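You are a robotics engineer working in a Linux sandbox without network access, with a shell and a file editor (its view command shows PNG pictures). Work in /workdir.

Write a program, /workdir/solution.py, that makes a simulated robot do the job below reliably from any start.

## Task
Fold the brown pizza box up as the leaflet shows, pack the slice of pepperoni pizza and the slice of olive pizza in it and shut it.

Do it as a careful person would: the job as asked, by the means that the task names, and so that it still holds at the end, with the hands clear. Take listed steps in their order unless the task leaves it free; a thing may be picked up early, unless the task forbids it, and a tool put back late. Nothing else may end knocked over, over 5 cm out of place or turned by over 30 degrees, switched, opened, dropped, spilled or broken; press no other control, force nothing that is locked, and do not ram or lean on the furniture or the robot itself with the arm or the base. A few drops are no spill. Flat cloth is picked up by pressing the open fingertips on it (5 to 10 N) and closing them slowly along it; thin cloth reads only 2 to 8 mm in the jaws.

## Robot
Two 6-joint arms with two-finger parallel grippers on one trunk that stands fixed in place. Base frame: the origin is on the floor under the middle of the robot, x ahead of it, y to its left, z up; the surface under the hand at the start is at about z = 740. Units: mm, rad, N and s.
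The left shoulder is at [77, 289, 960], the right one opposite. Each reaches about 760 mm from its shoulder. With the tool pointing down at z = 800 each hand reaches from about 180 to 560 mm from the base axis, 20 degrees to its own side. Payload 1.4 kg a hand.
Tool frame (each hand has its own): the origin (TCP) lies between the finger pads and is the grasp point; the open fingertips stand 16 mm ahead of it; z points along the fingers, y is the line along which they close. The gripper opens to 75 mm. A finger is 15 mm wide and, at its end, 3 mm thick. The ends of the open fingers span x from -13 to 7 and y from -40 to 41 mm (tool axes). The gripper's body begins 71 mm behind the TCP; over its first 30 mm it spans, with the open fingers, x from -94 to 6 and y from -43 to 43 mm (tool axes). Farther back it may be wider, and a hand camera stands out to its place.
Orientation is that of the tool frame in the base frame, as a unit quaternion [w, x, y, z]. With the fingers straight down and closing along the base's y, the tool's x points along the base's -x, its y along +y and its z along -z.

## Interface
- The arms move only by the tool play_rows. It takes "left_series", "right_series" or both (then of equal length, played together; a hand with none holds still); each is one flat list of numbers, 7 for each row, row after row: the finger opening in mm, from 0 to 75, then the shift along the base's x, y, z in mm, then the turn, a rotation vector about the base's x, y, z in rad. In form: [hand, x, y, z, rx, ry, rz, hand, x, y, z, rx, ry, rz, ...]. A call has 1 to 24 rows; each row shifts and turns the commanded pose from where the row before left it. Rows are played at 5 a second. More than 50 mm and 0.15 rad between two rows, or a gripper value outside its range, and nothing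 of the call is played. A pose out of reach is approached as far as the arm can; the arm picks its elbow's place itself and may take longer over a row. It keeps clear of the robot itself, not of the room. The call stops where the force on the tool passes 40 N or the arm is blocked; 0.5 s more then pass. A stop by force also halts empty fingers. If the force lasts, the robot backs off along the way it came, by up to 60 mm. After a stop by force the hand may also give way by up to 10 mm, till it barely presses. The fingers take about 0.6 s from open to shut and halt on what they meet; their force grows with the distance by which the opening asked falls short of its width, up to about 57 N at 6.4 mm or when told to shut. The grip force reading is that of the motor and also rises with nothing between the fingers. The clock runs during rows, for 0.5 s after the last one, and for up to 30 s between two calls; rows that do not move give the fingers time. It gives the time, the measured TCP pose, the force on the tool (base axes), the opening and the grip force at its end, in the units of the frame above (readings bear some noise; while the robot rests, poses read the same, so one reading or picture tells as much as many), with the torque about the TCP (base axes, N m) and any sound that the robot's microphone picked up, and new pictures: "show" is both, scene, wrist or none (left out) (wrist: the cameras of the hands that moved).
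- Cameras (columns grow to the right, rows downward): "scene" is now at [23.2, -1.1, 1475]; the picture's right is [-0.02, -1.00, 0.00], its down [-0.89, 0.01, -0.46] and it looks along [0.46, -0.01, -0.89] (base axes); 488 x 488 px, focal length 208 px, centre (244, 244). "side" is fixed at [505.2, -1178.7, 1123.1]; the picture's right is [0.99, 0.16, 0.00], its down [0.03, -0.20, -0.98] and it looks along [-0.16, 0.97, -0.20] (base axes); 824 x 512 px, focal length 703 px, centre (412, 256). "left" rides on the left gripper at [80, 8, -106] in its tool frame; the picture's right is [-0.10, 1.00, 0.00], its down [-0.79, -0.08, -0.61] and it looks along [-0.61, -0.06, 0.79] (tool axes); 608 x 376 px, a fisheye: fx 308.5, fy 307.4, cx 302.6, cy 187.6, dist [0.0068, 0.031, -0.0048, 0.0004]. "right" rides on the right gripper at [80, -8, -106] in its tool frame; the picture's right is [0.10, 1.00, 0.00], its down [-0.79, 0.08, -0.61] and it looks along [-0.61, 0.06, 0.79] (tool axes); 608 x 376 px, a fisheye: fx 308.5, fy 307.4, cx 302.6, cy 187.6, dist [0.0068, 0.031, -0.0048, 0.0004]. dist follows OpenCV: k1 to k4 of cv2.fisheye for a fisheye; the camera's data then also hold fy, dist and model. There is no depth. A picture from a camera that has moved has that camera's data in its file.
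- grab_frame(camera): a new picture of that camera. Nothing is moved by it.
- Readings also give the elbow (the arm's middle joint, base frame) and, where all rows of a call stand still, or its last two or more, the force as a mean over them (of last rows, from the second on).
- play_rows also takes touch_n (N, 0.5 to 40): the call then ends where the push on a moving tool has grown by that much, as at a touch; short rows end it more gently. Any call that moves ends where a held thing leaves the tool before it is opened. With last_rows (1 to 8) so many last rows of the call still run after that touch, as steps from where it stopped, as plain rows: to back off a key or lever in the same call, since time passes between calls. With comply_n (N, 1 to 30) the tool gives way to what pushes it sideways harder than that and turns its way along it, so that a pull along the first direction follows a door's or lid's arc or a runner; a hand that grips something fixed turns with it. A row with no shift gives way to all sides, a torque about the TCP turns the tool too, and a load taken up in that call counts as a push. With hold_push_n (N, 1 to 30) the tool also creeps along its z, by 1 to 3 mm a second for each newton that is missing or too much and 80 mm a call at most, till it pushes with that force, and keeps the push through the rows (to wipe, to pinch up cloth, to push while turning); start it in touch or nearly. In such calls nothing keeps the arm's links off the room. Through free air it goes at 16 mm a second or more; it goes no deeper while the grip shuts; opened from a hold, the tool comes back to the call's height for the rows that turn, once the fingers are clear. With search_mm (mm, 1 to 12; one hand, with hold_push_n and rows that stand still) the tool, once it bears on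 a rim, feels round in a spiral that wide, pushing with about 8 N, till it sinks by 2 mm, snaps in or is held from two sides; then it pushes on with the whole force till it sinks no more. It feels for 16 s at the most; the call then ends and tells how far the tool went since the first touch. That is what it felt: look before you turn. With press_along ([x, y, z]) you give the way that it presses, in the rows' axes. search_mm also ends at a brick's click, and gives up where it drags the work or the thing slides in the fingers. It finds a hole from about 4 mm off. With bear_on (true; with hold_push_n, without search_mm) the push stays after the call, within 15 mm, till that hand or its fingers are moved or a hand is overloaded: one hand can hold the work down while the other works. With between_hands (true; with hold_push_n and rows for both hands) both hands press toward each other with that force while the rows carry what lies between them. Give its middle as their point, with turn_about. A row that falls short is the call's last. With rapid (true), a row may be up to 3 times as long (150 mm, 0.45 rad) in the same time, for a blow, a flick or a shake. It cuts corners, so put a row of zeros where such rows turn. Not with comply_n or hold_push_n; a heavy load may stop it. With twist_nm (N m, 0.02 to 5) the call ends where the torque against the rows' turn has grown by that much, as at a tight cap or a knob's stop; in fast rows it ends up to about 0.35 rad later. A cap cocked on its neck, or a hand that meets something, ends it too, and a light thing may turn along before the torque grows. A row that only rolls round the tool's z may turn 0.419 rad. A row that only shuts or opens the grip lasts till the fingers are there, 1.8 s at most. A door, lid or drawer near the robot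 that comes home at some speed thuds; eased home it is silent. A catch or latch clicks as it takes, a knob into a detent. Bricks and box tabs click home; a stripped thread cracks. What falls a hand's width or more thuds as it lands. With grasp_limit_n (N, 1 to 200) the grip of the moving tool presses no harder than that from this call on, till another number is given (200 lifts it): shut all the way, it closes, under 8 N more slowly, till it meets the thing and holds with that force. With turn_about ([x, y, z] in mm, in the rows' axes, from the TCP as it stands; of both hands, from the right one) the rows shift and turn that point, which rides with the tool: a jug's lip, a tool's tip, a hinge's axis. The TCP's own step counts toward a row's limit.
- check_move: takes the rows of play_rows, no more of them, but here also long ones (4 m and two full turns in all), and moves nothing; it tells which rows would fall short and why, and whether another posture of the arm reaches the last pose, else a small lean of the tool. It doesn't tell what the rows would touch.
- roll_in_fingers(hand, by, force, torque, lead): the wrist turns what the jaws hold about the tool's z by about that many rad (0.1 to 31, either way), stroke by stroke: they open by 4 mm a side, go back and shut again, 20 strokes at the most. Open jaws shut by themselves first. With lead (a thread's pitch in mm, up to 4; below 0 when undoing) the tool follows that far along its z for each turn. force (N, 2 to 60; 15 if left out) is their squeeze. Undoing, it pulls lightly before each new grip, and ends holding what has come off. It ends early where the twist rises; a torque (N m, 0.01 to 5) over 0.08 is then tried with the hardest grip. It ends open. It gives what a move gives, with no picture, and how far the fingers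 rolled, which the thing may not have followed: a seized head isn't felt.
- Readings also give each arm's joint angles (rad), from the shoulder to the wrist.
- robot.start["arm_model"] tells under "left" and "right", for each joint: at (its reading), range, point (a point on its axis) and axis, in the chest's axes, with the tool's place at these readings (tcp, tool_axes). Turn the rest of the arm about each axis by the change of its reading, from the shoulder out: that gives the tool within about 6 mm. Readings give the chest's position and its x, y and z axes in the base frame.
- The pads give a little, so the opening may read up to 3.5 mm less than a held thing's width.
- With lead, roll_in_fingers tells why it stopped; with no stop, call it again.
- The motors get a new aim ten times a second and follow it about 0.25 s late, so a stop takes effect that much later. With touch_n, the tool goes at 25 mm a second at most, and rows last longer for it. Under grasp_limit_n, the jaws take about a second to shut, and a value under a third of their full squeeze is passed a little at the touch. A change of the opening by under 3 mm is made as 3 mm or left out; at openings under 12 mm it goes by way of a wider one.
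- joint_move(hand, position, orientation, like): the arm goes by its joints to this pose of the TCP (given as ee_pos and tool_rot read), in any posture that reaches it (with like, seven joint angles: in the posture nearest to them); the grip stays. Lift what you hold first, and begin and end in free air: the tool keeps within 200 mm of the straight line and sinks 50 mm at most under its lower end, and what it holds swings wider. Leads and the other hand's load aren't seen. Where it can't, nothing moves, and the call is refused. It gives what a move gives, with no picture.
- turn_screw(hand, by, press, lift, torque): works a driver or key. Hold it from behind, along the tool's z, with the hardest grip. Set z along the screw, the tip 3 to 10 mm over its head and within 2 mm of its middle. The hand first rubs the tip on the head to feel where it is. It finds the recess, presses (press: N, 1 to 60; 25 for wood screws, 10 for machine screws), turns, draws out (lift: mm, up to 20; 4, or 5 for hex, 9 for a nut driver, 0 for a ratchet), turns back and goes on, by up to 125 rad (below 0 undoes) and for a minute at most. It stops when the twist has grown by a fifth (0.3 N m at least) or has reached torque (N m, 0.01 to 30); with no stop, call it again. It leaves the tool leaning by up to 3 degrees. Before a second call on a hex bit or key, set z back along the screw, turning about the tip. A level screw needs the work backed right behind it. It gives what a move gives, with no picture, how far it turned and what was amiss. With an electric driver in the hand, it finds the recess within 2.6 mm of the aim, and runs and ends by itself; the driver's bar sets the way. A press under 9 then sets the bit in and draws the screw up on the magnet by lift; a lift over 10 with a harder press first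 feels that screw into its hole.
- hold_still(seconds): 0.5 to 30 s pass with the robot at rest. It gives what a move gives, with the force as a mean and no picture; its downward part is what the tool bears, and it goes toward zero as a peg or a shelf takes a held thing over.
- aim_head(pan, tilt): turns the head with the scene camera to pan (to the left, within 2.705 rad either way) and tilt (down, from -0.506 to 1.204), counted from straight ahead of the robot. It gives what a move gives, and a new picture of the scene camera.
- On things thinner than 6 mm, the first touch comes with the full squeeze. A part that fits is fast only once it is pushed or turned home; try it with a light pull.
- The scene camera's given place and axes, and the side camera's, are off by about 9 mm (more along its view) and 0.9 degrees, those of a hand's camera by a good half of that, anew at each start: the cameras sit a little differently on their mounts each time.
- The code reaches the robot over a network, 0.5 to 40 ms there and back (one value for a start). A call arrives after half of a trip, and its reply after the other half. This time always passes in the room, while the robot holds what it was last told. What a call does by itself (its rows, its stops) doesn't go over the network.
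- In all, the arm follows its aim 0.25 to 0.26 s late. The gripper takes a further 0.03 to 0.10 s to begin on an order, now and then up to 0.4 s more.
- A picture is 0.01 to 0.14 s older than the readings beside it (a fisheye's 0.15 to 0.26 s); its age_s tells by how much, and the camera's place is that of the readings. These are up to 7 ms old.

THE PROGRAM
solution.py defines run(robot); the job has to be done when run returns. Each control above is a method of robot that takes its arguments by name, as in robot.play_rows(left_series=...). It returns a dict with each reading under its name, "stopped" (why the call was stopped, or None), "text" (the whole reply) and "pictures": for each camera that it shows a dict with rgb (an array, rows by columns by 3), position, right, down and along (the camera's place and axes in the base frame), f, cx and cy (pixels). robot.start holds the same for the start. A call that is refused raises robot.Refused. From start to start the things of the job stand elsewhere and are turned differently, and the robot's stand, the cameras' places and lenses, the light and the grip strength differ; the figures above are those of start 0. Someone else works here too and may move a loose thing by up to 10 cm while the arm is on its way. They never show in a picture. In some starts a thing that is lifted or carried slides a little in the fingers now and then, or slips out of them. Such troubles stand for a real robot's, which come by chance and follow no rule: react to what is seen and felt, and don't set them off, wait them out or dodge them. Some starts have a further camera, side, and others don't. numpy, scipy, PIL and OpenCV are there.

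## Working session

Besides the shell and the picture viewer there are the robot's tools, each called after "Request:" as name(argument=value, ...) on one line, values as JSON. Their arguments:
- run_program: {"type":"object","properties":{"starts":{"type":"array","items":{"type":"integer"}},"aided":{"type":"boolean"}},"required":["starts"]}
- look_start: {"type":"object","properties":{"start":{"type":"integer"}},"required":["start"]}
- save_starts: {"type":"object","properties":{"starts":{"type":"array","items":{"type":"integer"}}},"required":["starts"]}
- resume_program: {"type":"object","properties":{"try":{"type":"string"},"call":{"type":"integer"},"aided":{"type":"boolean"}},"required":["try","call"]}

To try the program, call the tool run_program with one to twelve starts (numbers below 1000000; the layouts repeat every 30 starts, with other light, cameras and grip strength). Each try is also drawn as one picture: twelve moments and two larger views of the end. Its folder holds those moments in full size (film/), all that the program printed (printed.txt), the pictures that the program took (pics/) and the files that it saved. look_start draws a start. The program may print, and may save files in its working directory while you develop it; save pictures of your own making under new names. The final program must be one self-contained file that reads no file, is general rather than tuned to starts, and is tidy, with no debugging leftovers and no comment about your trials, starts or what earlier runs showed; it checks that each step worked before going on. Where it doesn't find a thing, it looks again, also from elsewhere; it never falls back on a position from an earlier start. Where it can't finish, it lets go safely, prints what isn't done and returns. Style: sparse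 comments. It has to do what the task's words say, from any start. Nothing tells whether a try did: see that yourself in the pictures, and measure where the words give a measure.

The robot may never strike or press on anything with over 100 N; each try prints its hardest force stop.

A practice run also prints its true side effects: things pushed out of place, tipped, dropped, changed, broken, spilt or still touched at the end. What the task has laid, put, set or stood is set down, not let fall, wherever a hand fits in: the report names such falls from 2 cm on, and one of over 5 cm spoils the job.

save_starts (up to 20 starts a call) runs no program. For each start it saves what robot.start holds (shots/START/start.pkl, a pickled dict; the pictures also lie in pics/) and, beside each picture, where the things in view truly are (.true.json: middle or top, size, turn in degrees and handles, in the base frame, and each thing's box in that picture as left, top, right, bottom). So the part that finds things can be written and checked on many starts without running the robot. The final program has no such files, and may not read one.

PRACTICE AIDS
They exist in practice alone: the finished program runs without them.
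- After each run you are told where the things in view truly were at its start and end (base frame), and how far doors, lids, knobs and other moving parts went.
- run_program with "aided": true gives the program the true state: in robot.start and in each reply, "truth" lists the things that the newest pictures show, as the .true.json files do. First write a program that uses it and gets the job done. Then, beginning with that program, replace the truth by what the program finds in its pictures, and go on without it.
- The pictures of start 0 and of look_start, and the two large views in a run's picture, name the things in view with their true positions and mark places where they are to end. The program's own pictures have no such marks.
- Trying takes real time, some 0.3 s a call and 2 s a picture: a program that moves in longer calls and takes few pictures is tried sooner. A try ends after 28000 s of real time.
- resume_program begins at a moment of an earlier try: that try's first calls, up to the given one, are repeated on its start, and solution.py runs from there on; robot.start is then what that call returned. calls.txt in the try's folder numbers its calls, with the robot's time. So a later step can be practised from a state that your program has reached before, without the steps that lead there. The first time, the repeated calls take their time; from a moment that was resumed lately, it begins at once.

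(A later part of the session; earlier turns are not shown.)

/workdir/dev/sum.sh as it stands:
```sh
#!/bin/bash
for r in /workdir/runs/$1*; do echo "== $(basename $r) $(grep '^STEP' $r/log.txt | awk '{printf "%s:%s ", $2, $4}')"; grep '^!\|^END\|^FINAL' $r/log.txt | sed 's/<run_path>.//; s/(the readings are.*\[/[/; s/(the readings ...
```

Request:
run_program(starts=[215,219,212,226,228,223,234,235,236,237,238,239], aided=true)

```text
start 215: the program ran to its end; ended at 1690 s after 816 calls; force stops 0; side effects: none; picture: runs/117_start215/film.png
truly, at the start (base frame, mm): brown pizza box middle [442.0, 63.0, 741.0], turned -17.0 degrees; slice of pepperoni pizza middle [369.0, -365.0, 761.0], turned -105.0 degrees; brown pizza box inside top [443.0, 64.0, 743.0], turned -17.0 degrees; slice of olive pizza middle [377.0, -258.0, 761.0], turned 77.0 degrees; brown pizza box left lid wing middle [413.0, 312.0, 741.0], turned to 0.0 degrees (shut 90.0, open 0.0); wooden serving board middle [373.0, -312.0, 746.0], turned -5.0 degrees; brown pizza box left back ear middle [371.0, 205.0, 741.0], turned to 0.0 degrees (shut 90.0, open 0.0); brown pizza box inner wall middle [393.0, -100.0, 741.0], turned to 0.0 degrees (shut 90.0, open 0.0); brown pizza box lid flap middle [540.0, 380.0, 741.0], turned to 0.0 degrees (shut 90.0, open 0.0); brown pizza box lid middle [509.0, 279.0, 741.0], turned to 0.0 degrees (shut 90.0, open 0.0); brown pizza box wall top middle [400.0, -74.0, 741.0], turned to -0.0 degrees (shut 90.0, open 0.0); brown pizza box front wall middle [409.0, -48.0, 741.0], turned to -0.0 degrees (shut 90.0, open 0.0); brown pizza box left front ear middle [302.0, -17.0, 741.0], turned to -0.0 degrees (shut 90.0, open 0.0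); brown pizza box back wall middle [476.0, 173.0, 741.0], turned to -0.0 degrees (shut 90.0, open 0.0); brown pizza box right front ear middle [514.0, -82.0, 741.0], turned to -0.0 degrees (shut 90.0, open 0.0); brown pizza box left side middle [337.0, 95.0, 741.0], turned to 0.0 degrees (shut 90.0, open 0.0)
truly, at the end (base frame, mm): brown pizza box middle [378.0, 91.0, 741.0], turned -11.0 degrees; slice of pepperoni pizza middle [419.0, 84.0, 752.0], turned 18.0 degrees; brown pizza box inside top [378.0, 93.0, 743.0], turned -11.0 degrees; slice of olive pizza middle [343.0, 80.0, 752.0], turned -158.0 degrees; wooden serving board middle [373.0, -312.0, 746.0], turned -5.0 degrees; brown pizza box left back ear middle [336.0, 190.0, 766.0], turned to 89.4 degrees (shut 90.0, open 0.0); brown pizza box back wall middle [395.0, 182.0, 766.0], turned to 87.5 degrees (shut 90.0, open 0.0); brown pizza box left lid wing middle [298.0, 111.0, 767.0], turned to 90.0 degrees (shut 90.0, open 0.0); brown pizza box left side middle [292.0, 108.0, 766.0], turned to 89.6 degrees (shut 90.0, open 0.0); brown pizza box right back ear middle [453.0, 167.0, 766.0], turned to 89.4 degrees (shut 90.0, open 0.0)
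truly, parts that move: brown pizza box left lid wing turns from 90 (shut) to 0 (open) degrees: 0 at the start, 0 to 172 on the way, 90 at the end; brown pizza box left back ear turns from 90 (shut) to 0 (open) degrees: 0 at the start, 0 to 172 on the way, 89.4 at the end; brown pizza box inner wall turns from 90 (shut) to 0 (open) degrees: 0 at the start, 0 to 108.9 on the way, 88.7 at the end; brown pizza box lid flap turns from 90 (shut) to 0 (open) degrees: 0 at the start, 0 to 113.5 on the way, 85 at the end; brown pizza box lid turns from 90 (shut) to 0 (open) degrees: 0 at the start, -2.2 to 94.7 on the way, 94.7 at the end; brown pizza box wall top turns from 90 (shut) to 0 (open) degrees: -0 at the start, -0.1 to 98.2 on the way, 90.4 at the end; brown pizza box front wall turns from 90 (shut) to 0 (open) degrees: -0 at the start, -0 to 91 on the way, 89.4 at the end; brown pizza box left front ear turns from 90 (shut) to 0 (open) degrees: -0 at the start, -0 to 166.2 on the way, 89.6 at the end

start 219: the program ran to its end; ended at 1959 s after 890 calls; force stops 0; side effects: pizza olive was dropped, not set down; slice of olive pizza was let fall 7 cm into its place; picture: runs/117_start219/film.png
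truly, at the start (base frame, mm): brown pizza box middle [314.0, 79.0, 741.0], turned 11.0 degrees; slice of pepperoni pizza middle [350.0, -206.0, 761.0], turned 20.0 degrees; brown pizza box inside top [314.0, 81.0, 743.0], turned 11.0 degrees; slice of olive pizza middle [258.0, -261.0, 761.0], turned -158.0 degrees; wooden serving board middle [304.0, -234.0, 746.0], turned 120.0 degrees; brown pizza box right side middle [423.0, 100.0, 741.0], turned to 0.0 degrees (shut 90.0, open 0.0); brown pizza box back wall middle [292.0, 193.0, 741.0], turned to -0.0 degrees (shut 90.0, open 0.0); brown pizza box front wall middle [336.0, -35.0, 741.0], turned to -0.0 degrees (shut 90.0, open 0.0); brown pizza box left side middle [205.0, 58.0, 741.0], turned to 0.0 degrees (shut 90.0, open 0.0); brown pizza box wall top middle [341.0, -62.0, 741.0], turned to -0.0 degrees (shut 90.0, open 0.0); brown pizza box right back ear middle [401.0, 213.0, 741.0], turned to 0.0 degrees (shut 90.0, open 0.0); brown pizza box inner wall middle [346.0, -88.0, 741.0], turned to 0.0 degrees (shut 90.0, open 0.0); brown pizza box right front ear middle [445.0, -16.0, 741.0], turned to -0.0 degrees (shut 90.0, open 0.0); brown pizza box left back ear middle [184.0, 171.0, 741.0], turned to 0.0 degrees (shut 90.0, open 0.0); brown pizza box left front ear middle [228.0, -57.0, 741.0], turned to -0.0 degrees (shut 90.0, open 0.0); brown pizza box lid middle [271.0, 301.0, 741.0], turned to 0.0 degrees (shut 90.0, open 0.0)
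truly, at the end (base frame, mm): brown pizza box middle [357.0, 144.0, 741.0], turned -8.0 degrees; slice of pepperoni pizza middle [387.0, 125.0, 752.0], turned 173.0 degrees; brown pizza box inside top [358.0, 146.0, 743.0], turned -8.0 degrees; slice of olive pizza middle [333.0, -290.0, 764.0], turned -144.0 degrees; brown pizza box left lid wing middle [309.0, 369.0, 805.0], turned to 92.7 degrees (shut 90.0, open 0.0); brown pizza box lid flap middle [402.0, 445.0, 833.0], turned to 59.8 degrees (shut 90.0, open 0.0); brown pizza box lid middle [389.0, 360.0, 786.0], turned to -1.8 degrees (shut 90.0, open 0.0); brown pizza box right lid wing middle [470.0, 345.0, 805.0], turned to 90.1 degrees (shut 90.0, open 0.0); brown pizza box left back ear middle [311.0, 240.0, 766.0], turned to 89.4 degrees (shut 90.0, open 0.0); wooden serving board middle [304.0, -234.0, 746.0], turned 120.0 degrees; brown pizza box back wall middle [374.0, 257.0, 750.0], turned to 20.4 degrees (shut 90.0, open 0.0); brown pizza box right back ear middle [429.0, 223.0, 765.0], turned to 89.1 degrees (shut 90.0, open 0.0); brown pizza box left side middle [271.0, 157.0, 766.0], turned to 89.1 degrees (shut 90.0, open 0.0)
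truly, parts that move: brown pizza box right side turns from 90 (shut) to 0 (open) degrees: 0 at the start, 0 to 139 on the way, 90.6 at the end; brown pizza box back wall turns from 90 (shut) to 0 (open) degrees: -0 at the start, -1 to 76 on the way, 20.4 at the end; brown pizza box front wall turns from 90 (shut) to 0 (open) degrees: -0 at the start, -0.1 to 91.3 on the way, 89.4 at the end; brown pizza box left side turns from 90 (shut) to 0 (open) degrees: 0 at the start, 0 to 134.3 on the way, 89.1 at the end; brown pizza box wall top turns from 90 (shut) to 0 (open) degrees: -0 at the start, -0.2 to 98.4 on the way, 89.5 at the end; brown pizza box right back ear turns from 90 (shut) to 0 (open) degrees: 0 at the start, -8.1 to 172 on the way, 89.1 at the end; brown pizza box inner wall turns from 90 (shut) to 0 (open) degrees: 0 at the start, 0 to 109.3 on the way, 89.6 at the end; brown pizza box right front ear turns from 90 (shut) to 0 (open) degrees: -0 at the start, -8.1 to 168.4 on the way, 89.6 at the end

start 212: the program ran to its end; ended at 1600 s after 769 calls; force stops 0; side effects: none; picture: runs/117_start212/film.png
truly, at the start (base frame, mm): brown pizza box middle [449.0, 195.0, 741.0], turned 1.0 degrees; slice of pepperoni pizza middle [573.0, -222.0, 761.0], turned -144.0 degrees; brown pizza box inside top [449.0, 196.0, 743.0], turned 1.0 degrees; slice of olive pizza middle [647.0, -145.0, 761.0], turned 38.0 degrees; brown pizza box left lid wing middle [344.0, 422.0, 741.0], turned to 0.0 degrees (shut 90.0, open 0.0); brown pizza box lid flap middle [442.0, 527.0, 741.0], turned to 0.0 degrees (shut 90.0, open 0.0); brown pizza box lid middle [445.0, 421.0, 741.0], turned to 0.0 degrees (shut 90.0, open 0.0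); brown pizza box left back ear middle [336.0, 308.0, 741.0], turned to 0.0 degrees (shut 90.0, open 0.0); brown pizza box right lid wing middle [545.0, 426.0, 741.0], turned to 0.0 degrees (shut 90.0, open 0.0); brown pizza box back wall middle [447.0, 310.0, 741.0], turned to -0.0 degrees (shut 90.0, open 0.0); brown pizza box right back ear middle [557.0, 312.0, 741.0], turned to 0.0 degrees (shut 90.0, open 0.0); brown pizza box left side middle [338.0, 192.0, 741.0], turned to 0.0 degrees (shut 90.0, open 0.0)
truly, at the end (base frame, mm): brown pizza box middle [489.0, 79.0, 741.0], turned -5.0 degrees; slice of pepperoni pizza middle [491.0, 40.0, 752.0], turned -66.0 degrees; brown pizza box inside top [489.0, 81.0, 743.0], turned -5.0 degrees; slice of olive pizza middle [479.0, 110.0, 752.0], turned 116.0 degrees; brown pizza box left back ear middle [437.0, 172.0, 765.0], turned to 89.4 degrees (shut 90.0, open 0.0)
truly, parts that move: brown pizza box left lid wing turns from 90 (shut) to 0 (open) degrees: 0 at the start, 0 to 172 on the way, 89.3 at the end; brown pizza box lid flap turns from 90 (shut) to 0 (open) degrees: 0 at the start, 0 to 111.8 on the way, 85 at the end; brown pizza box lid turns from 90 (shut) to 0 (open) degrees: 0 at the start, -6.9 to 94.7 on the way, 94.7 at the end; brown pizza box left back ear turns from 90 (shut) to 0 (open) degrees: 0 at the start, -0.4 to 169.5 on the way, 89.4 at the end; brown pizza box right lid wing turns from 90 (shut) to 0 (open) degrees: 0 at the start, 0 to 172 on the way, 92.6 at the end; brown pizza box back wall turns from 90 (shut) to 0 (open) degrees: -0 at the start, -1 to 90.5 on the way, 87.5 at the end; brown pizza box right back ear turns from 90 (shut) to 0 (open) degrees: 0 at the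 start, -4.6 to 172 on the way, 89.5 at the end; brown pizza box left side turns from 90 (shut) to 0 (open) degrees: 0 at the start, 0 to 134.3 on the way, 90.2 at the end

start 226: the program ran to its end; ended at 1630 s after 763 calls; force stops 0; side effects: none; picture: runs/117_start226/film.png
truly, at the start (base frame, mm): brown pizza box middle [448.0, 253.0, 741.0], turned 43.0 degrees; slice of pepperoni pizza middle [639.0, -82.0, 761.0], turned 34.0 degrees; brown pizza box inside top [447.0, 254.0, 743.0], turned 43.0 degrees; slice of olive pizza middle [563.0, -157.0, 761.0], turned -144.0 degrees; brown pizza box left side middle [367.0, 178.0, 741.0], turned to 0.0 degrees (shut 90.0, open 0.0); brown pizza box left back ear middle [289.0, 262.0, 741.0], turned to 0.0 degrees (shut 90.0, open 0.0); brown pizza box left front ear middle [447.0, 92.0, 741.0], turned to -0.0 degrees (shut 90.0, open 0.0); brown pizza box back wall middle [369.0, 338.0, 741.0], turned to -0.0 degrees (shut 90.0, open 0.0); brown pizza box left lid wing middle [218.0, 353.0, 741.0], turned to 0.0 degrees (shut 90.0, open 0.0); brown pizza box front wall middle [527.0, 168.0, 741.0], turned to -0.0 degrees (shut 90.0, open 0.0); brown pizza box wall top middle [546.0, 148.0, 741.0], turned to -0.0 degrees (shut 90.0, open 0.0); brown pizza box inner wall middle [564.0, 128.0, 741.0], turned to 0.0 degrees (shut 90.0, open 0.0); brown pizza box lid middle [294.0, 419.0, 741.0], turned to -0.0 degrees (shut 90.0, open 0.0); brown pizza box right side middle [529.0, 328.0, 741.0], turned to -0.0 degrees (shut 90.0, open 0.0); brown pizza box right back ear middle [451.0, 413.0, 741.0], turned to 0.0 degrees (shut 90.0, open 0.0); brown pizza box right front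 ear middle [609.0, 242.0, 741.0], turned to -0.0 degrees (shut 90.0, open 0.0)
truly, at the end (base frame, mm): brown pizza box middle [344.0, 89.0, 741.0], turned 4.0 degrees; slice of pepperoni pizza middle [379.0, 103.0, 752.0], turned 35.0 degrees; brown pizza box inside top [344.0, 91.0, 743.0], turned 4.0 degrees; slice of olive pizza middle [310.0, 79.0, 752.0], turned -146.0 degrees; brown pizza box left back ear middle [279.0, 174.0, 766.0], turned to 89.5 degrees (shut 90.0, open 0.0); brown pizza box back wall middle [338.0, 182.0, 766.0], turned to 87.5 degrees (shut 90.0, open 0.0); brown pizza box right back ear middle [398.0, 181.0, 766.0], turned to 89.4 degrees (shut 90.0, open 0.0); brown pizza box lid middle [343.0, 96.0, 786.0], turned to 94.6 degrees (shut 90.0, open 0.0); brown pizza box left lid wing middle [263.0, 88.0, 767.0], turned to 92.6 degrees (shut 90.0, open 0.0)
truly, parts that move: brown pizza box left side turns from 90 (shut) to 0 (open) degrees: 0 at the start, 0 to 137.3 on the way, 89.6 at the end; brown pizza box left back ear turns from 90 (shut) to 0 (open) degrees: 0 at the start, -5.2 to 172 on the way, 89.5 at the end; brown pizza box left front ear turns from 90 (shut) to 0 (open) degrees: -0 at the start, -5.2 to 168.3 on the way, 89.6 at the end; brown pizza box back wall turns from 90 (shut) to 0 (open) degrees: -0 at the start, -1 to 90.5 on the way, 87.5 at the end; brown pizza box left lid wing turns from 90 (shut) to 0 (open) degrees: 0 at the start, 0 to 172 on the way, 92.6 at the end; brown pizza box front wall turns from 90 (shut) to 0 (open) degrees: -0 at the start, -0 to 90.8 on the way, 89.4 at the end; brown pizza box wall top turns from 90 (shut) to 0 (open) degrees: -0 at the start, -0.3 to 97.8 on the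 way, 89.7 at the end; brown pizza box inner wall turns from 90 (shut) to 0 (open) degrees: 0 at the start, 0 to 108.2 on the way, 89.5 at the end

start 228: the program ran to its end; ended at 1676 s after 794 calls; force stops 0; side effects: none; picture: runs/117_start228/film.png
truly, at the start (base frame, mm): brown pizza box middle [485.0, 266.0, 741.0], turned 3.0 degrees; slice of pepperoni pizza middle [534.0, -118.0, 761.0], turned 172.0 degrees; brown pizza box inside top [485.0, 268.0, 743.0], turned 3.0 degrees; slice of olive pizza middle [641.0, -112.0, 761.0], turned -6.0 degrees; brown pizza box left lid wing middle [374.0, 491.0, 741.0], turned to 0.0 degrees (shut 90.0, open 0.0); brown pizza box lid flap middle [470.0, 598.0, 741.0], turned to 0.0 degrees (shut 90.0, open 0.0); brown pizza box left back ear middle [370.0, 377.0, 741.0], turned to 0.0 degrees (shut 90.0, open 0.0); brown pizza box lid middle [475.0, 493.0, 741.0], turned to 0.0 degrees (shut 90.0, open 0.0); brown pizza box back wall middle [480.0, 382.0, 741.0], turned to -0.0 degrees (shut 90.0, open 0.0); brown pizza box right lid wing middle [575.0, 500.0, 741.0], turned to 0.0 degrees (shut 90.0, open 0.0); brown pizza box left side middle [375.0, 262.0, 741.0], turned to 0.0 degrees (shut 90.0, open 0.0); brown pizza box right back ear middle [590.0, 387.0, 741.0], turned to 0.0 degrees (shut 90.0, open 0.0)
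truly, at the end (base frame, mm): brown pizza box middle [404.0, 73.0, 741.0], turned -7.0 degrees; slice of pepperoni pizza middle [368.0, 63.0, 752.0], turned -156.0 degrees; brown pizza box inside top [404.0, 75.0, 743.0], turned -7.0 degrees; slice of olive pizza middle [443.0, 74.0, 752.0], turned 22.0 degrees; brown pizza box left back ear middle [355.0, 168.0, 766.0], turned to 89.5 degrees (shut 90.0, open 0.0); brown pizza box back wall middle [415.0, 165.0, 766.0], turned to 87.5 degrees (shut 90.0, open 0.0)
truly, parts that move: brown pizza box left lid wing turns from 90 (shut) to 0 (open) degrees: 0 at the start, 0 to 172 on the way, 92.1 at the end; brown pizza box lid flap turns from 90 (shut) to 0 (open) degrees: 0 at the start, 0 to 110.1 on the way, 85 at the end; brown pizza box left back ear turns from 90 (shut) to 0 (open) degrees: 0 at the start, 0 to 170.9 on the way, 89.5 at the end; brown pizza box lid turns from 90 (shut) to 0 (open) degrees: 0 at the start, -3.2 to 94.7 on the way, 94.7 at the end; brown pizza box back wall turns from 90 (shut) to 0 (open) degrees: -0 at the start, -0.4 to 90.5 on the way, 87.5 at the end; brown pizza box right lid wing turns from 90 (shut) to 0 (open) degrees: 0 at the start, 0 to 172 on the way, 90.4 at the end; brown pizza box left side turns from 90 (shut) to 0 (open) degrees: 0 at the start, 0 to 131.3 on the way, 89.6 at the end; brown pizza box right back ear turns from 90 (shut) to 0 (open) degrees: 0 at the start, -5.9 to 172 on the way, 89.4 at the end

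start 223: the program ran to its end; ended at 1550 s after 710 calls; force stops 0; side effects: none; picture: runs/117_start223/film.png
truly, at the start (base frame, mm): brown pizza box middle [407.0, 174.0, 741.0], turned 21.0 degrees; slice of pepperoni pizza middle [371.0, -225.0, 761.0], turned -85.0 degrees; brown pizza box inside top [406.0, 176.0, 743.0], turned 21.0 degrees; slice of olive pizza middle [342.0, -122.0, 761.0], turned 97.0 degrees; wooden serving board middle [357.0, -174.0, 746.0], turned 15.0 degrees; brown pizza box left front ear middle [347.0, 25.0, 741.0], turned to -0.0 degrees (shut 90.0, open 0.0); brown pizza box left side middle [304.0, 134.0, 741.0], turned to 0.0 degrees (shut 90.0, open 0.0); brown pizza box left back ear middle [262.0, 241.0, 741.0], turned to 0.0 degrees (shut 90.0, open 0.0); brown pizza box inner wall middle [469.0, 16.0, 741.0], turned to 0.0 degrees (shut 90.0, open 0.0); brown pizza box back wall middle [364.0, 282.0, 741.0], turned to -0.0 degrees (shut 90.0, open 0.0); brown pizza box wall top middle [459.0, 41.0, 741.0], turned to -0.0 degrees (shut 90.0, open 0.0); brown pizza box front wall middle [449.0, 67.0, 741.0], turned to -0.0 degrees (shut 90.0, open 0.0); brown pizza box left lid wing middle [229.0, 351.0, 741.0], turned to 0.0 degrees (shut 90.0, open 0.0); brown pizza box lid middle [324.0, 385.0, 741.0], turned to 0.0 degrees (shut 90.0, open 0.0); brown pizza box right side middle [510.0, 215.0, 741.0], turned to 0.0 degrees (shut 90.0, open 0.0); brown pizza box right back ear middle [467.0, 322.0, 741.0], turned to 0.0 degrees (shut 90.0, open 0.0)
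truly, at the end (base frame, mm): brown pizza box middle [349.0, 83.0, 741.0], turned 12.0 degrees; slice of pepperoni pizza middle [383.0, 93.0, 752.0], turned 42.0 degrees; brown pizza box inside top [349.0, 85.0, 743.0], turned 12.0 degrees; slice of olive pizza middle [317.0, 64.0, 752.0], turned -135.0 degrees; brown pizza box back wall middle [330.0, 174.0, 766.0], turned to 87.5 degrees (shut 90.0, open 0.0); brown pizza box left back ear middle [272.0, 157.0, 766.0], turned to 89.4 degrees (shut 90.0, open 0.0); brown pizza box right back ear middle [388.0, 182.0, 765.0], turned to 89.5 degrees (shut 90.0, open 0.0); wooden serving board middle [357.0, -174.0, 746.0], turned 15.0 degrees
truly, parts that move: brown pizza box left front ear turns from 90 (shut) to 0 (open) degrees: -0 at the start, -5.5 to 172 on the way, 89.6 at the end; brown pizza box left side turns from 90 (shut) to 0 (open) degrees: 0 at the start, 0 to 137.5 on the way, 89.6 at the end; brown pizza box left back ear turns from 90 (shut) to 0 (open) degrees: 0 at the start, -5.5 to 172 on the way, 89.4 at the end; brown pizza box inner wall turns from 90 (shut) to 0 (open) degrees: 0 at the start, 0 to 101.2 on the way, 88.5 at the end; brown pizza box back wall turns from 90 (shut) to 0 (open) degrees: -0 at the start, -0.1 to 90.5 on the way, 87.5 at the end; brown pizza box wall top turns from 90 (shut) to 0 (open) degrees: -0 at the start, -0.2 to 98.7 on the way, 90.6 at the end; brown pizza box front wall turns from 90 (shut) to 0 (open) degrees: -0 at the start, -0 to 91.1 on the way, 89.4 at the end; brown pizza box left lid wing turns from 90 (shut) to 0 (open) degrees: 0 at the start, 0 to 172 on the way, 92.7 at the end

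start 234: the program ran to its end; ended at 1637 s after 758 calls; force stops 0; side effects: none; picture: runs/117_start234/film.png
truly, at the start (base frame, mm): brown pizza box middle [340.0, 199.0, 741.0], turned 7.0 degrees; slice of pepperoni pizza middle [507.0, -149.0, 761.0], turned -82.0 degrees; brown pizza box inside top [339.0, 201.0, 743.0], turned 7.0 degrees; slice of olive pizza middle [472.0, -48.0, 761.0], turned 100.0 degrees; brown pizza box right side middle [449.0, 213.0, 741.0], turned to 0.0 degrees (shut 90.0, open 0.0); brown pizza box front wall middle [353.0, 85.0, 741.0], turned to -0.0 degrees (shut 90.0, open 0.0); brown pizza box right front ear middle [463.0, 96.0, 741.0], turned to -0.0 degrees (shut 90.0, open 0.0); brown pizza box back wall middle [326.0, 314.0, 741.0], turned to -0.0 degrees (shut 90.0, open 0.0); brown pizza box wall top middle [357.0, 57.0, 741.0], turned to -0.0 degrees (shut 90.0, open 0.0); brown pizza box right back ear middle [436.0, 327.0, 741.0], turned to 0.0 degrees (shut 90.0, open 0.0); brown pizza box left side middle [230.0, 186.0, 741.0], turned to 0.0 degrees (shut 90.0, open 0.0); brown pizza box inner wall middle [360.0, 31.0, 741.0], turned to 0.0 degrees (shut 90.0, open 0.0); brown pizza box left front ear middle [244.0, 70.0, 741.0], turned to -0.0 degrees (shut 90.0, open 0.0); brown pizza box left back ear middle [216.0, 301.0, 741.0], turned to 0.0 degrees (shut 90.0, open 0.0); brown pizza box lid middle [313.0, 424.0, 741.0], turned to 0.0 degrees (shut 90.0, open 0.0); brown pizza box right lid wing middle [412.0, 439.0, 741.0], turned to 0.0 degrees (shut 90.0, open 0.0)
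truly, at the end (base frame, mm): brown pizza box middle [320.0, 110.0, 741.0], turned 4.0 degrees; slice of pepperoni pizza middle [358.0, 120.0, 752.0], turned 35.0 degrees; brown pizza box inside top [320.0, 111.0, 743.0], turned 4.0 degrees; slice of olive pizza middle [317.0, 75.0, 752.0], turned 64.0 degrees; brown pizza box left back ear middle [254.0, 193.0, 766.0], turned to 89.5 degrees (shut 90.0, open 0.0); brown pizza box back wall middle [313.0, 202.0, 766.0], turned to 87.5 degrees (shut 90.0, open 0.0); brown pizza box right back ear middle [373.0, 202.0, 766.0], turned to 89.4 degrees (shut 90.0, open 0.0); brown pizza box lid middle [320.0, 117.0, 786.0], turned to 94.7 degrees (shut 90.0, open 0.0); brown pizza box left lid wing middle [239.0, 108.0, 767.0], turned to 92.2 degrees (shut 90.0, open 0.0); brown pizza box left side middle [234.0, 103.0, 766.0], turned to 89.6 degrees (shut 90.0, open 0.0)
truly, parts that move: brown pizza box right side turns from 90 (shut) to 0 (open) degrees: 0 at the start, 0 to 139.2 on the way, 89.9 at the end; brown pizza box front wall turns from 90 (shut) to 0 (open) degrees: -0 at the start, -0 to 90.9 on the way, 89.4 at the end; brown pizza box right front ear turns from 90 (shut) to 0 (open) degrees: -0 at the start, -8.8 to 169.2 on the way, 89.6 at the end; brown pizza box back wall turns from 90 (shut) to 0 (open) degrees: -0 at the start, -1.1 to 90.5 on the way, 87.5 at the end; brown pizza box wall top turns from 90 (shut) to 0 (open) degrees: -0 at the start, -0.2 to 98.3 on the way, 89.5 at the end; brown pizza box right back ear turns from 90 (shut) to 0 (open) degrees: 0 at the start, -8.8 to 172 on the way, 89.4 at the end; brown pizza box left side turns from 90 (shut) to 0 (open) degrees: 0 at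 the start, 0 to 137.7 on the way, 89.6 at the end; brown pizza box inner wall turns from 90 (shut) to 0 (open) degrees: 0 at the start, 0 to 109.1 on the way, 89.7 at the end

start 235: the program ran to its end; ended at 1631 s after 784 calls; force stops 0; side effects: none; picture: runs/117_start235/film.png
truly, at the start (base frame, mm): brown pizza box middle [401.0, 110.0, 741.0], turned -9.0 degrees; slice of pepperoni pizza middle [339.0, -191.0, 761.0], turned 108.0 degrees; brown pizza box inside top [401.0, 112.0, 743.0], turned -9.0 degrees; slice of olive pizza middle [390.0, -285.0, 761.0], turned -70.0 degrees; wooden serving board middle [365.0, -238.0, 746.0], turned -152.0 degrees; brown pizza box inner wall middle [373.0, -58.0, 741.0], turned to 0.0 degrees (shut 90.0, open 0.0); brown pizza box left side middle [292.0, 128.0, 741.0], turned to 0.0 degrees (shut 90.0, open 0.0); brown pizza box wall top middle [377.0, -31.0, 741.0], turned to -0.0 degrees (shut 90.0, open 0.0); brown pizza box front wall middle [382.0, -4.0, 741.0], turned to -0.0 degrees (shut 90.0, open 0.0); brown pizza box left back ear middle [311.0, 242.0, 741.0], turned to 0.0 degrees (shut 90.0, open 0.0); brown pizza box left front ear middle [273.0, 12.0, 741.0], turned to -0.0 degrees (shut 90.0, open 0.0); brown pizza box right front ear middle [491.0, -24.0, 741.0], turned to -0.0 degrees (shut 90.0, open 0.0); brown pizza box back wall middle [420.0, 224.0, 741.0], turned to -0.0 degrees (shut 90.0, open 0.0); brown pizza box right side middle [510.0, 92.0, 741.0], turned to 0.0 degrees (shut 90.0, open 0.0); brown pizza box right back ear middle [529.0, 206.0, 741.0], turned to 0.0 degrees (shut 90.0, open 0.0); brown pizza box left lid wing middle [339.0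, 353.0, 741.0], turned to 0.0 degrees (shut 90.0, open 0.0)
truly, at the end (base frame, mm): brown pizza box middle [410.0, 28.0, 741.0], turned 22.0 degrees; slice of pepperoni pizza middle [384.0, 3.0, 752.0], turned -126.0 degrees; brown pizza box inside top [409.0, 29.0, 743.0], turned 22.0 degrees; slice of olive pizza middle [444.0, 45.0, 752.0], turned 52.0 degrees; wooden serving board middle [380.0, -273.0, 746.0], turned -161.0 degrees
truly, parts that move: brown pizza box inner wall turns from 90 (shut) to 0 (open) degrees: 0 at the start, 0 to 109 on the way, 89.5 at the end; brown pizza box left side turns from 90 (shut) to 0 (open) degrees: 0 at the start, 0 to 136.2 on the way, 89.6 at the end; brown pizza box wall top turns from 90 (shut) to 0 (open) degrees: -0 at the start, -0.3 to 98 on the way, 89.7 at the end; brown pizza box front wall turns from 90 (shut) to 0 (open) degrees: -0 at the start, -0 to 90.8 on the way, 89.4 at the end; brown pizza box left back ear turns from 90 (shut) to 0 (open) degrees: 0 at the start, -3.1 to 172 on the way, 89.5 at the end; brown pizza box left front ear turns from 90 (shut) to 0 (open) degrees: -0 at the start, -3.1 to 171.3 on the way, 89.6 at the end; brown pizza box right front ear turns from 90 (shut) to 0 (open) degrees: -0 at the start, -9.4 to 165.1 on the way, 89.6 at the end; brown pizza box back wall turns from 90 (shut) to 0 (open) degrees: -0 at the start, -1.1 to 90.5 on the way, 87.5 at the end

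start 236: the program ran to its end; ended at 1605 s after 720 calls; force stops 0; side effects: none; picture: runs/117_start236/film.png
truly, at the start (base frame, mm): brown pizza box middle [371.0, 133.0, 741.0], turned -3.0 degrees; slice of pepperoni pizza middle [511.0, -207.0, 761.0], turned -36.0 degrees; brown pizza box inside top [372.0, 135.0, 743.0], turned -3.0 degrees; slice of olive pizza middle [414.0, -161.0, 761.0], turned 146.0 degrees; brown pizza box left side middle [261.0, 139.0, 741.0], turned to 0.0 degrees (shut 90.0, open 0.0); brown pizza box front wall middle [366.0, 18.0, 741.0], turned to -0.0 degrees (shut 90.0, open 0.0); brown pizza box left front ear middle [256.0, 21.0, 741.0], turned to -0.0 degrees (shut 90.0, open 0.0); brown pizza box wall top middle [365.0, -10.0, 741.0], turned to -0.0 degrees (shut 90.0, open 0.0); brown pizza box inner wall middle [364.0, -36.0, 741.0], turned to 0.0 degrees (shut 90.0, open 0.0); brown pizza box back wall middle [377.0, 249.0, 741.0], turned to -0.0 degrees (shut 90.0, open 0.0); brown pizza box left back ear middle [266.0, 254.0, 741.0], turned to 0.0 degrees (shut 90.0, open 0.0); brown pizza box right side middle [482.0, 128.0, 741.0], turned to 0.0 degrees (shut 90.0, open 0.0); brown pizza box right front ear middle [476.0, 11.0, 741.0], turned to -0.0 degrees (shut 90.0, open 0.0); brown pizza box right back ear middle [487.0, 243.0, 741.0], turned to 0.0 degrees (shut 90.0, open 0.0); brown pizza box lid middle [382.0, 359.0, 741.0], turned to 0.0 degrees (shut 90.0, open 0.0); brown pizza box left lid wing middle [281.0, 367.0, 741.0], turned to 0.0 degrees (shut 90.0, open 0.0)
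truly, at the end (base frame, mm): brown pizza box middle [353.0, 78.0, 741.0], turned 0.0 degrees; slice of pepperoni pizza middle [357.0, 121.0, 752.0], turned -119.0 degrees; brown pizza box inside top [353.0, 80.0, 743.0], turned 0.0 degrees; slice of olive pizza middle [346.0, 44.0, 752.0], turned 61.0 degrees; brown pizza box left back ear middle [294.0, 167.0, 766.0], turned to 89.5 degrees (shut 90.0, open 0.0); brown pizza box back wall middle [354.0, 171.0, 766.0], turned to 87.5 degrees (shut 90.0, open 0.0); brown pizza box right back ear middle [413.0, 166.0, 766.0], turned to 89.4 degrees (shut 90.0, open 0.0); wooden serving board middle [462.0, -184.0, 746.0], turned 64.0 degrees
truly, parts that move: brown pizza box left side turns from 90 (shut) to 0 (open) degrees: 0 at the start, 0 to 137.1 on the way, 89.6 at the end; brown pizza box front wall turns from 90 (shut) to 0 (open) degrees: -0 at the start, -0 to 91.4 on the way, 89.4 at the end; brown pizza box left front ear turns from 90 (shut) to 0 (open) degrees: -0 at the start, -4.7 to 168.1 on the way, 89.6 at the end; brown pizza box wall top turns from 90 (shut) to 0 (open) degrees: -0 at the start, -0.2 to 97.5 on the way, 89.7 at the end; brown pizza box inner wall turns from 90 (shut) to 0 (open) degrees: 0 at the start, 0 to 109.7 on the way, 89.5 at the end; brown pizza box back wall turns from 90 (shut) to 0 (open) degrees: -0 at the start, -0.5 to 90.5 on the way, 87.5 at the end; brown pizza box left back ear turns from 90 (shut) to 0 (open) degrees: 0 at the start, -4.7 to 172 on the way, 89.5 at the end; brown pizza box right side turns from 90 (shut) to 0 (open) degrees: 0 at the start, 0 to 134.7 on the way, 89.7 at the end

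start 237: the program ran to its end; ended at 1550 s after 693 calls; force stops 0; side effects: none; picture: runs/117_start237/film.png
truly, at the start (base frame, mm): brown pizza box middle [375.0, 116.0, 741.0], turned 14.0 degrees; slice of pepperoni pizza middle [649.0, -201.0, 761.0], turned 0.0 degrees; brown pizza box inside top [375.0, 118.0, 743.0], turned 14.0 degrees; slice of olive pizza middle [544.0, -220.0, 761.0], turned -178.0 degrees; brown pizza box left side middle [268.0, 90.0, 741.0], turned to 0.0 degrees (shut 90.0, open 0.0); brown pizza box left back ear middle [241.0, 202.0, 741.0], turned to 0.0 degrees (shut 90.0, open 0.0); brown pizza box back wall middle [348.0, 229.0, 741.0], turned to -0.0 degrees (shut 90.0, open 0.0); brown pizza box left front ear middle [295.0, -24.0, 741.0], turned to -0.0 degrees (shut 90.0, open 0.0); brown pizza box front wall middle [402.0, 4.0, 741.0], turned to -0.0 degrees (shut 90.0, open 0.0); brown pizza box right side middle [483.0, 142.0, 741.0], turned to 0.0 degrees (shut 90.0, open 0.0); brown pizza box wall top middle [409.0, -23.0, 741.0], turned to -0.0 degrees (shut 90.0, open 0.0); brown pizza box right back ear middle [455.0, 254.0, 741.0], turned to 0.0 degrees (shut 90.0, open 0.0); brown pizza box inner wall middle [415.0, -49.0, 741.0], turned to 0.0 degrees (shut 90.0, open 0.0); brown pizza box left lid wing middle [223.0, 315.0, 741.0], turned to 0.0 degrees (shut 90.0, open 0.0); brown pizza box lid middle [322.0, 336.0, 741.0], turned to 0.0 degrees (shut 90.0, open 0.0); brown pizza box right front ear middle [510.0, 28.0, 741.0], turned to -0.0 degrees (shut 90.0, open 0.0)
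truly, at the end (base frame, mm): brown pizza box middle [384.0, 83.0, 741.0], turned 14.0 degrees; slice of pepperoni pizza middle [417.0, 104.0, 752.0], turned 43.0 degrees; brown pizza box inside top [384.0, 85.0, 743.0], turned 14.0 degrees; slice of olive pizza middle [357.0, 66.0, 752.0], turned -136.0 degrees; brown pizza box back wall middle [362.0, 173.0, 766.0], turned to 87.6 degrees (shut 90.0, open 0.0); brown pizza box left back ear middle [305.0, 154.0, 766.0], turned to 90.2 degrees (shut 90.0, open 0.0); brown pizza box right back ear middle [421.0, 183.0, 765.0], turned to 89.8 degrees (shut 90.0, open 0.0)
truly, parts that move: brown pizza box left side turns from 90 (shut) to 0 (open) degrees: 0 at the start, 0 to 137.9 on the way, 89.6 at the end; brown pizza box left back ear turns from 90 (shut) to 0 (open) degrees: 0 at the start, -6.2 to 172 on the way, 90.2 at the end; brown pizza box back wall turns from 90 (shut) to 0 (open) degrees: -0 at the start, -0.6 to 90.5 on the way, 87.6 at the end; brown pizza box left front ear turns from 90 (shut) to 0 (open) degrees: -0 at the start, -6.2 to 172 on the way, 89.6 at the end; brown pizza box front wall turns from 90 (shut) to 0 (open) degrees: -0 at the start, -0 to 91.1 on the way, 89.4 at the end; brown pizza box right side turns from 90 (shut) to 0 (open) degrees: 0 at the start, 0 to 139.1 on the way, 90.3 at the end; brown pizza box wall top turns from 90 (shut) to 0 (open) degrees: -0 at the start, -0.3 to 97 on the way, 90 at the end; brown pizza box right back ear turns from 90 (shut) to 0 (open) degrees: 0 at the start, -8.1 to 172 on the way, 89.8 at the end

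start 238: the program ran to its end; ended at 2031 s after 959 calls; force stops 3, the hardest at 40 N; side effects: pizza olive was dropped, not set down; slice of olive pizza was let fall 7 cm into its place; picture: runs/117_start238/film.png
truly, at the start (base frame, mm): brown pizza box middle [394.0, 239.0, 741.0], turned 26.0 degrees; slice of pepperoni pizza middle [422.0, -131.0, 761.0], turned -159.0 degrees; brown pizza box inside top [394.0, 240.0, 743.0], turned 26.0 degrees; slice of olive pizza middle [513.0, -75.0, 761.0], turned 23.0 degrees; wooden serving board middle [468.0, -103.0, 746.0], turned -59.0 degrees; brown pizza box left side middle [295.0, 190.0, 741.0], turned to 0.0 degrees (shut 90.0, open 0.0); brown pizza box left back ear middle [245.0, 294.0, 741.0], turned to 0.0 degrees (shut 90.0, open 0.0); brown pizza box back wall middle [344.0, 343.0, 741.0], turned to -0.0 degrees (shut 90.0, open 0.0); brown pizza box left front ear middle [346.0, 85.0, 741.0], turned to -0.0 degrees (shut 90.0, open 0.0); brown pizza box front wall middle [445.0, 135.0, 741.0], turned to -0.0 degrees (shut 90.0, open 0.0); brown pizza box wall top middle [457.0, 110.0, 741.0], turned to -0.0 degrees (shut 90.0, open 0.0); brown pizza box right side middle [494.0, 287.0, 741.0], turned to -0.0 degrees (shut 90.0, open 0.0); brown pizza box inner wall middle [469.0, 86.0, 741.0], turned to 0.0 degrees (shut 90.0, open 0.0); brown pizza box right back ear middle [443.0, 391.0, 741.0], turned to 0.0 degrees (shut 90.0, open 0.0); brown pizza box left lid wing middle [203.0, 401.0, 741.0], turned to 0.0 degrees (shut 90.0, open 0.0); brown pizza box right front ear middle [545.0, 182.0, 741.0], turned to -0.0 degrees (shut 90.0, open 0.0)
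truly, at the end (base frame, mm): brown pizza box middle [393.0, 138.0, 741.0], turned 15.0 degrees; slice of pepperoni pizza middle [402.0, 108.0, 752.0], turned -72.0 degrees; brown pizza box inside top [393.0, 139.0, 743.0], turned 15.0 degrees; slice of olive pizza middle [377.0, 166.0, 752.0], turned 106.0 degrees; brown pizza box left back ear middle [313.0, 208.0, 766.0], turned to 89.5 degrees (shut 90.0, open 0.0); brown pizza box back wall middle [369.0, 227.0, 766.0], turned to 87.5 degrees (shut 90.0, open 0.0); brown pizza box right back ear middle [428.0, 238.0, 766.0], turned to 89.4 degrees (shut 90.0, open 0.0); brown pizza box lid middle [391.0, 144.0, 786.0], turned to 94.7 degrees (shut 90.0, open 0.0); brown pizza box left lid wing middle [314.0, 121.0, 767.0], turned to 93.9 degrees (shut 90.0, open 0.0); brown pizza box left side middle [309.0, 115.0, 766.0], turned to 89.6 degrees (shut 90.0, open 0.0)
truly, parts that move: brown pizza box left side turns from 90 (shut) to 0 (open) degrees: 0 at the start, 0 to 134.2 on the way, 89.6 at the end; brown pizza box left back ear turns from 90 (shut) to 0 (open) degrees: 0 at the start, -0.1 to 172 on the way, 89.5 at the end; brown pizza box back wall turns from 90 (shut) to 0 (open) degrees: -0 at the start, -0.9 to 90.5 on the way, 87.5 at the end; brown pizza box left front ear turns from 90 (shut) to 0 (open) degrees: -0 at the start, -0.2 to 172 on the way, 89.6 at the end; brown pizza box front wall turns from 90 (shut) to 0 (open) degrees: -0 at the start, -0.6 to 91 on the way, 89.4 at the end; brown pizza box wall top turns from 90 (shut) to 0 (open) degrees: -0 at the start, -0.3 to 97.8 on the way, 89.1 at the end; brown pizza box right side turns from 90 (shut) to 0 (open) degrees: -0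 at the start, -0 to 139.5 on the way, 89.8 at the end; brown pizza box inner wall turns from 90 (shut) to 0 (open) degrees: 0 at the start, 0 to 109.3 on the way, 90 at the end

start 239: the program ran to its end; ended at 1466 s after 642 calls; force stops 0; side effects: none; picture: runs/117_start239/film.png
truly, at the start (base frame, mm): brown pizza box middle [416.0, 128.0, 741.0], turned 34.0 degrees; slice of pepperoni pizza middle [379.0, -212.0, 761.0], turned 155.0 degrees; brown pizza box inside top [415.0, 129.0, 743.0], turned 34.0 degrees; slice of olive pizza middle [482.0, -239.0, 761.0], turned -23.0 degrees; brown pizza box left side middle [324.0, 66.0, 741.0], turned to 0.0 degrees (shut 90.0, open 0.0); brown pizza box left back ear middle [260.0, 161.0, 741.0], turned to 0.0 degrees (shut 90.0, open 0.0); brown pizza box back wall middle [351.0, 224.0, 741.0], turned to -0.0 degrees (shut 90.0, open 0.0); brown pizza box left front ear middle [391.0, -31.0, 741.0], turned to -0.0 degrees (shut 90.0, open 0.0); brown pizza box front wall middle [481.0, 32.0, 741.0], turned to -0.0 degrees (shut 90.0, open 0.0); brown pizza box left lid wing middle [204.0, 261.0, 741.0], turned to 0.0 degrees (shut 90.0, open 0.0); brown pizza box wall top middle [496.0, 10.0, 741.0], turned to -0.0 degrees (shut 90.0, open 0.0); brown pizza box right side middle [507.0, 190.0, 741.0], turned to 0.0 degrees (shut 90.0, open 0.0); brown pizza box lid middle [289.0, 315.0, 741.0], turned to 0.0 degrees (shut 90.0, open 0.0); brown pizza box right back ear middle [442.0, 285.0, 741.0], turned to 0.0 degrees (shut 90.0, open 0.0); brown pizza box inner wall middle [512.0, -13.0, 741.0], turned to 0.0 degrees (shut 90.0, open 0.0); brown pizza box right front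 ear middle [573.0, 93.0, 741.0], turned to -0.0 degrees (shut 90.0, open 0.0)
truly, at the end (base frame, mm): brown pizza box middle [356.0, 93.0, 741.0], turned -17.0 degrees; slice of pepperoni pizza middle [340.0, 65.0, 752.0], turned 44.0 degrees; brown pizza box inside top [356.0, 95.0, 743.0], turned -17.0 degrees; slice of olive pizza middle [398.0, 90.0, 752.0], turned 14.0 degrees; brown pizza box left back ear middle [325.0, 195.0, 766.0], turned to 89.5 degrees (shut 90.0, open 0.0); brown pizza box back wall middle [383.0, 182.0, 766.0], turned to 87.5 degrees (shut 90.0, open 0.0); wooden serving board middle [431.0, -225.0, 746.0], turned -105.0 degrees; brown pizza box left lid wing middle [279.0, 122.0, 767.0], turned to 89.5 degrees (shut 90.0, open 0.0); brown pizza box left side middle [273.0, 119.0, 766.0], turned to 89.6 degrees (shut 90.0, open 0.0); brown pizza box right back ear middle [439.0, 160.0, 765.0], turned to 89.4 degrees (shut 90.0, open 0.0); brown pizza box lid middle [358.0, 100.0, 786.0], turned to 94.7 degrees (shut 90.0, open 0.0)
truly, parts that move: brown pizza box left side turns from 90 (shut) to 0 (open) degrees: 0 at the start, 0 to 135.6 on the way, 89.6 at the end; brown pizza box left back ear turns from 90 (shut) to 0 (open) degrees: 0 at the start, -2.3 to 172 on the way, 89.5 at the end; brown pizza box back wall turns from 90 (shut) to 0 (open) degrees: -0 at the start, -0.7 to 90.5 on the way, 87.5 at the end; brown pizza box left front ear turns from 90 (shut) to 0 (open) degrees: -0 at the start, -2.3 to 172 on the way, 89.6 at the end; brown pizza box front wall turns from 90 (shut) to 0 (open) degrees: -0 at the start, -1 to 91 on the way, 89.4 at the end; brown pizza box left lid wing turns from 90 (shut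) to 0 (open) degrees: 0 at the start, 0 to 172 on the way, 89.5 at the end; brown pizza box wall top turns from 90 (shut) to 0 (open) degrees: -0 at the start, -0.2 to 97.7 on the way, 89.4 at the end; brown pizza box right side turns from 90 (shut) to 0 (open) degrees: 0 at the start, 0 to 139.8 on the way, 90 at the end
```

```bash
cd /workdir && dev/sum.sh 117 110 9 | cut -c1-220 | head -90
```

```text
== 117_start212 0:0 1:48 2:207 3:207 4:242 5:275 6:294 7:311 8:392 9:404 10:406 11:449 12:500 13:537 14:577 15:714 
! 121 MOVED leaflet [700.2 308.6   0.1] [697.4 296.8   0.1]
! 601 FAILED row 8 (right hand): the held thing left pack:2468 serve:2500 visit:1245 travel:1232 play:2804 pla
END done 768 1599.6
FINAL s-=90 s+=90 fe+=90 be+=90 fe-=90 be-=89 front=91 top=90 inner=89 w+=93 w-=89 flap=85 back=88 lid=95
== 117_start215 0:0 1:44 2:203 3:216 4:234 5:263 6:282 7:301 8:386 9:398 10:400 11:451 12:510 13:541 14:565 15:765 
! 589 FAILED row 5 (right hand): the held thing left pack:2468 serve:2500 visit:1244 play:2804 play:1160
! 671 FAILED row 5 (right hand): the held thing left pack:2468 serve:2499 take:2535 check_hold:2483 play:2804 
! 704 FAILED the slice hangs loose pack:2468 serve:2499 take:2535 check_hold:2492
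END done 815 1689.9
FINAL s-=90 s+=89 fe+=90 be+=89 fe-=91 be-=89 front=90 top=90 inner=89 w+=95 w-=90 flap=85 back=88 lid=95
== 117_start219 0:0 1:46 2:194 3:206 4:243 5:274 6:291 7:322 8:430 9:442 10:444 11:497 12:547 13:578 14:604 
! 688 FAILED the slice hangs loose pack:2468 serve:2499 take:2535 check_hold:2492
! 730 FAILED row 8 (right hand): the held thing left pack:2468 serve:2500 visit:1245 travel:1232 play:2804 pla
END 888 Failed('pack the slices') []
FINAL s+=91 fe+=89 be+=89 s-=89 fe-=90 be-=89 front=90 top=90 inner=90 w+=90 w-=93 flap=60 back=20 lid=-2
== 117_start223 0:0 1:48 2:162 3:162 4:193 5:226 6:243 7:276 8:369 9:381 10:383 11:429 12:477 13:506 14:533 15:658 
END done 709 1550.4
FINAL s-=89 fe-=90 be-=89 s+=90 fe+=90 be+=90 front=91 top=91 inner=88 w+=90 w-=93 flap=85 back=88 lid=95
== 117_start226 0:0 1:49 2:153 3:164 4:197 5:231 6:248 7:282 8:362 9:374 10:376 11:413 12:466 13:495 14:523 15:711 
! 651 FAILED the slice hangs loose pack:2468 serve:2499 take:2535 check_hold:2492
END done 762 1629.7
FINAL s+=90 fe+=90 be+=89 s-=90 fe-=90 be-=90 front=90 top=90 inner=89 w+=90 w-=93 flap=86 back=88 lid=95
== 117_start228 0:0 1:45 2:170 3:170 4:204 5:238 6:270 7:289 8:375 9:386 10:388 11:435 12:497 13:530 14:557 15:741 
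! 681 FAILED the slice hangs loose pack:2468 serve:2499 take:2535 check_hold:2492
END done 793 1676.4
FINAL s-=90 s+=89 fe+=90 be+=89 fe-=90 be-=90 front=90 top=90 inner=90 w+=90 w-=93 flap=85 back=88 lid=95
== 117_start234 0:0 1:47 2:168 3:183 4:218 5:248 6:265 7:299 8:396 9:408 10:410 11:469 12:523 13:557 14:584 15:710 
END done 757 1637.4
FINAL s+=91 fe+=91 be+=89 s-=90 fe-=90 be-=90 front=91 top=90 inner=90 w+=90 w-=92 flap=86 back=88 lid=95
== 117_start235 0:0 1:46 2:210 3:224 4:259 5:296 6:314 7:347 8:448 9:461 10:465 11:501 12:537 13:566 14:590 15:726 
! 226 MOVED board [ 373.6 -223.5    0.5] [ 387.  -257.7    0.3]
! 437 stopped (right hand): the held thing left the tool
! 616 FAILED row 12 (right hand): the held thing lef pack:2468 serve:2500 visit:1245 travel:1232 play:2804 pla
! 740 left hand out of reach, approached as far as the arm can row 4 (row 4: the arm would meet the robot's bo
END done 783 1630.6
FINAL s+=90 fe+=90 be+=90 s-=88 fe-=91 be-=90 front=90 top=90 inner=89 w+=90 w-=93 flap=86 back=88 lid=94
== 117_start236 0:0 1:46 2:167 3:167 4:185 5:219 6:250 7:283 8:367 9:379 10:381 11:429 12:471 13:491 14:516 15:670 
! 565 FAILED row 4 (right hand): the held thing left pack:2468 serve:2499 take:2535 check_hold:2483 play:2804 
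END done 719 1604.8
FINAL s+=90 s-=89 fe-=90 be-=90 fe+=90 be+=89 front=90 top=90 inner=89 w+=95 w-=90 flap=86 back=88 lid=94
== 117_start237 0:0 1:47 2:156 3:156 4:192 5:226 6:242 7:277 8:381 9:392 10:394 11:429 12:463 13:491 14:517 15:646 
! 244 MOVED leaflet [675.4 175.5   0.3] [666.3 166.6   0.2]
END done 692 1550.3
FINAL s+=90 fe+=90 be+=90 s-=89 fe-=90 be-=90 front=89 top=90 inner=89 w+=90 w-=94 flap=86 back=88 lid=94
== 117_start238 0:0 1:49 2:203 3:219 4:252 5:281 6:298 7:331 8:428 9:440 10:442 11:501 12:554 13:588 14:617 15:911 
! 89 row 22 (left hand): F at 40 N 
! 91 FAILED row 22 (left hand): the force on the to raise_side:2726 crease:2121 stroke:2161 play:2804 play:116
! 465 row 2 (left hand): F at 40 N 
! 467 FAILED row 2 (left hand): the force on the too crease:2121 stroke:2161 play:2804 play:1160
! 666 row 2 (right hand): F at 40 N 
! 668 FAILED row 2 (right hand): the force on the to pack:2468 serve:2509 lay:2842 lay:2541 settle:1198 play:2
! 676 FAILED row 5 (right hand): the held thing left let_go:2675 lay:2842 lay:2541 settle:1192 play:2804 play:
END done 958 2031.4
FINAL s+=89 fe+=90 be+=89 s-=90 fe-=90 be-=90 front=91 top=89 inner=90 w+=90 w-=94 flap=86 back=88 lid=95
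== 117_start239 0:0 1:49 2:152 3:152 4:187 5:203 6:221 7:251 8:323 9:335 10:337 11:375 12:438 13:466 14:494 15:594 
END done 641 1465.7
FINAL s+=90 fe+=90 be+=89 s-=90 fe-=91 be-=90 front=91 top=90 inner=90 w+=94 w-=90 flap=85 back=88 lid=95
```

```bash
cd /workdir && grep -n "def pack\|def serve\|def take\|def lay\|def check_hold\|def sight\|def shut\|def rake" src/g_job.py && sed -n "$(grep -n 'def sight' src/g_job.py | cut -d: -f1),+5p" src/g_job.py
```

```text
580:    def pack(self):
609:    def sight(self, arm, kind, place, floor):
619:    def check_hold(self, arm, way, kind, allowed=20):
632:    def serve(self, arm, way, kind, seen):
652:    def take(self, arm, way, kind, place):
676:    def lay(self, arm, way, place):
688:    def rake(self, kind, place):
718:    def shut(self):
    def sight(self, arm, kind, place, floor):
        """The exact place of a slice that lies just under the fingers, or squashed between them."""
        view = self.still_picture(arm) if arm.load else self.slice_picture(arm)
        fits = [gauge_slice(view, kind, place, floor, squash)
                for squash in ((0.9, 0.83) if arm.load else (0.99,))]
        found, mark = max(fits, key=lambda fit: fit[1])
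```

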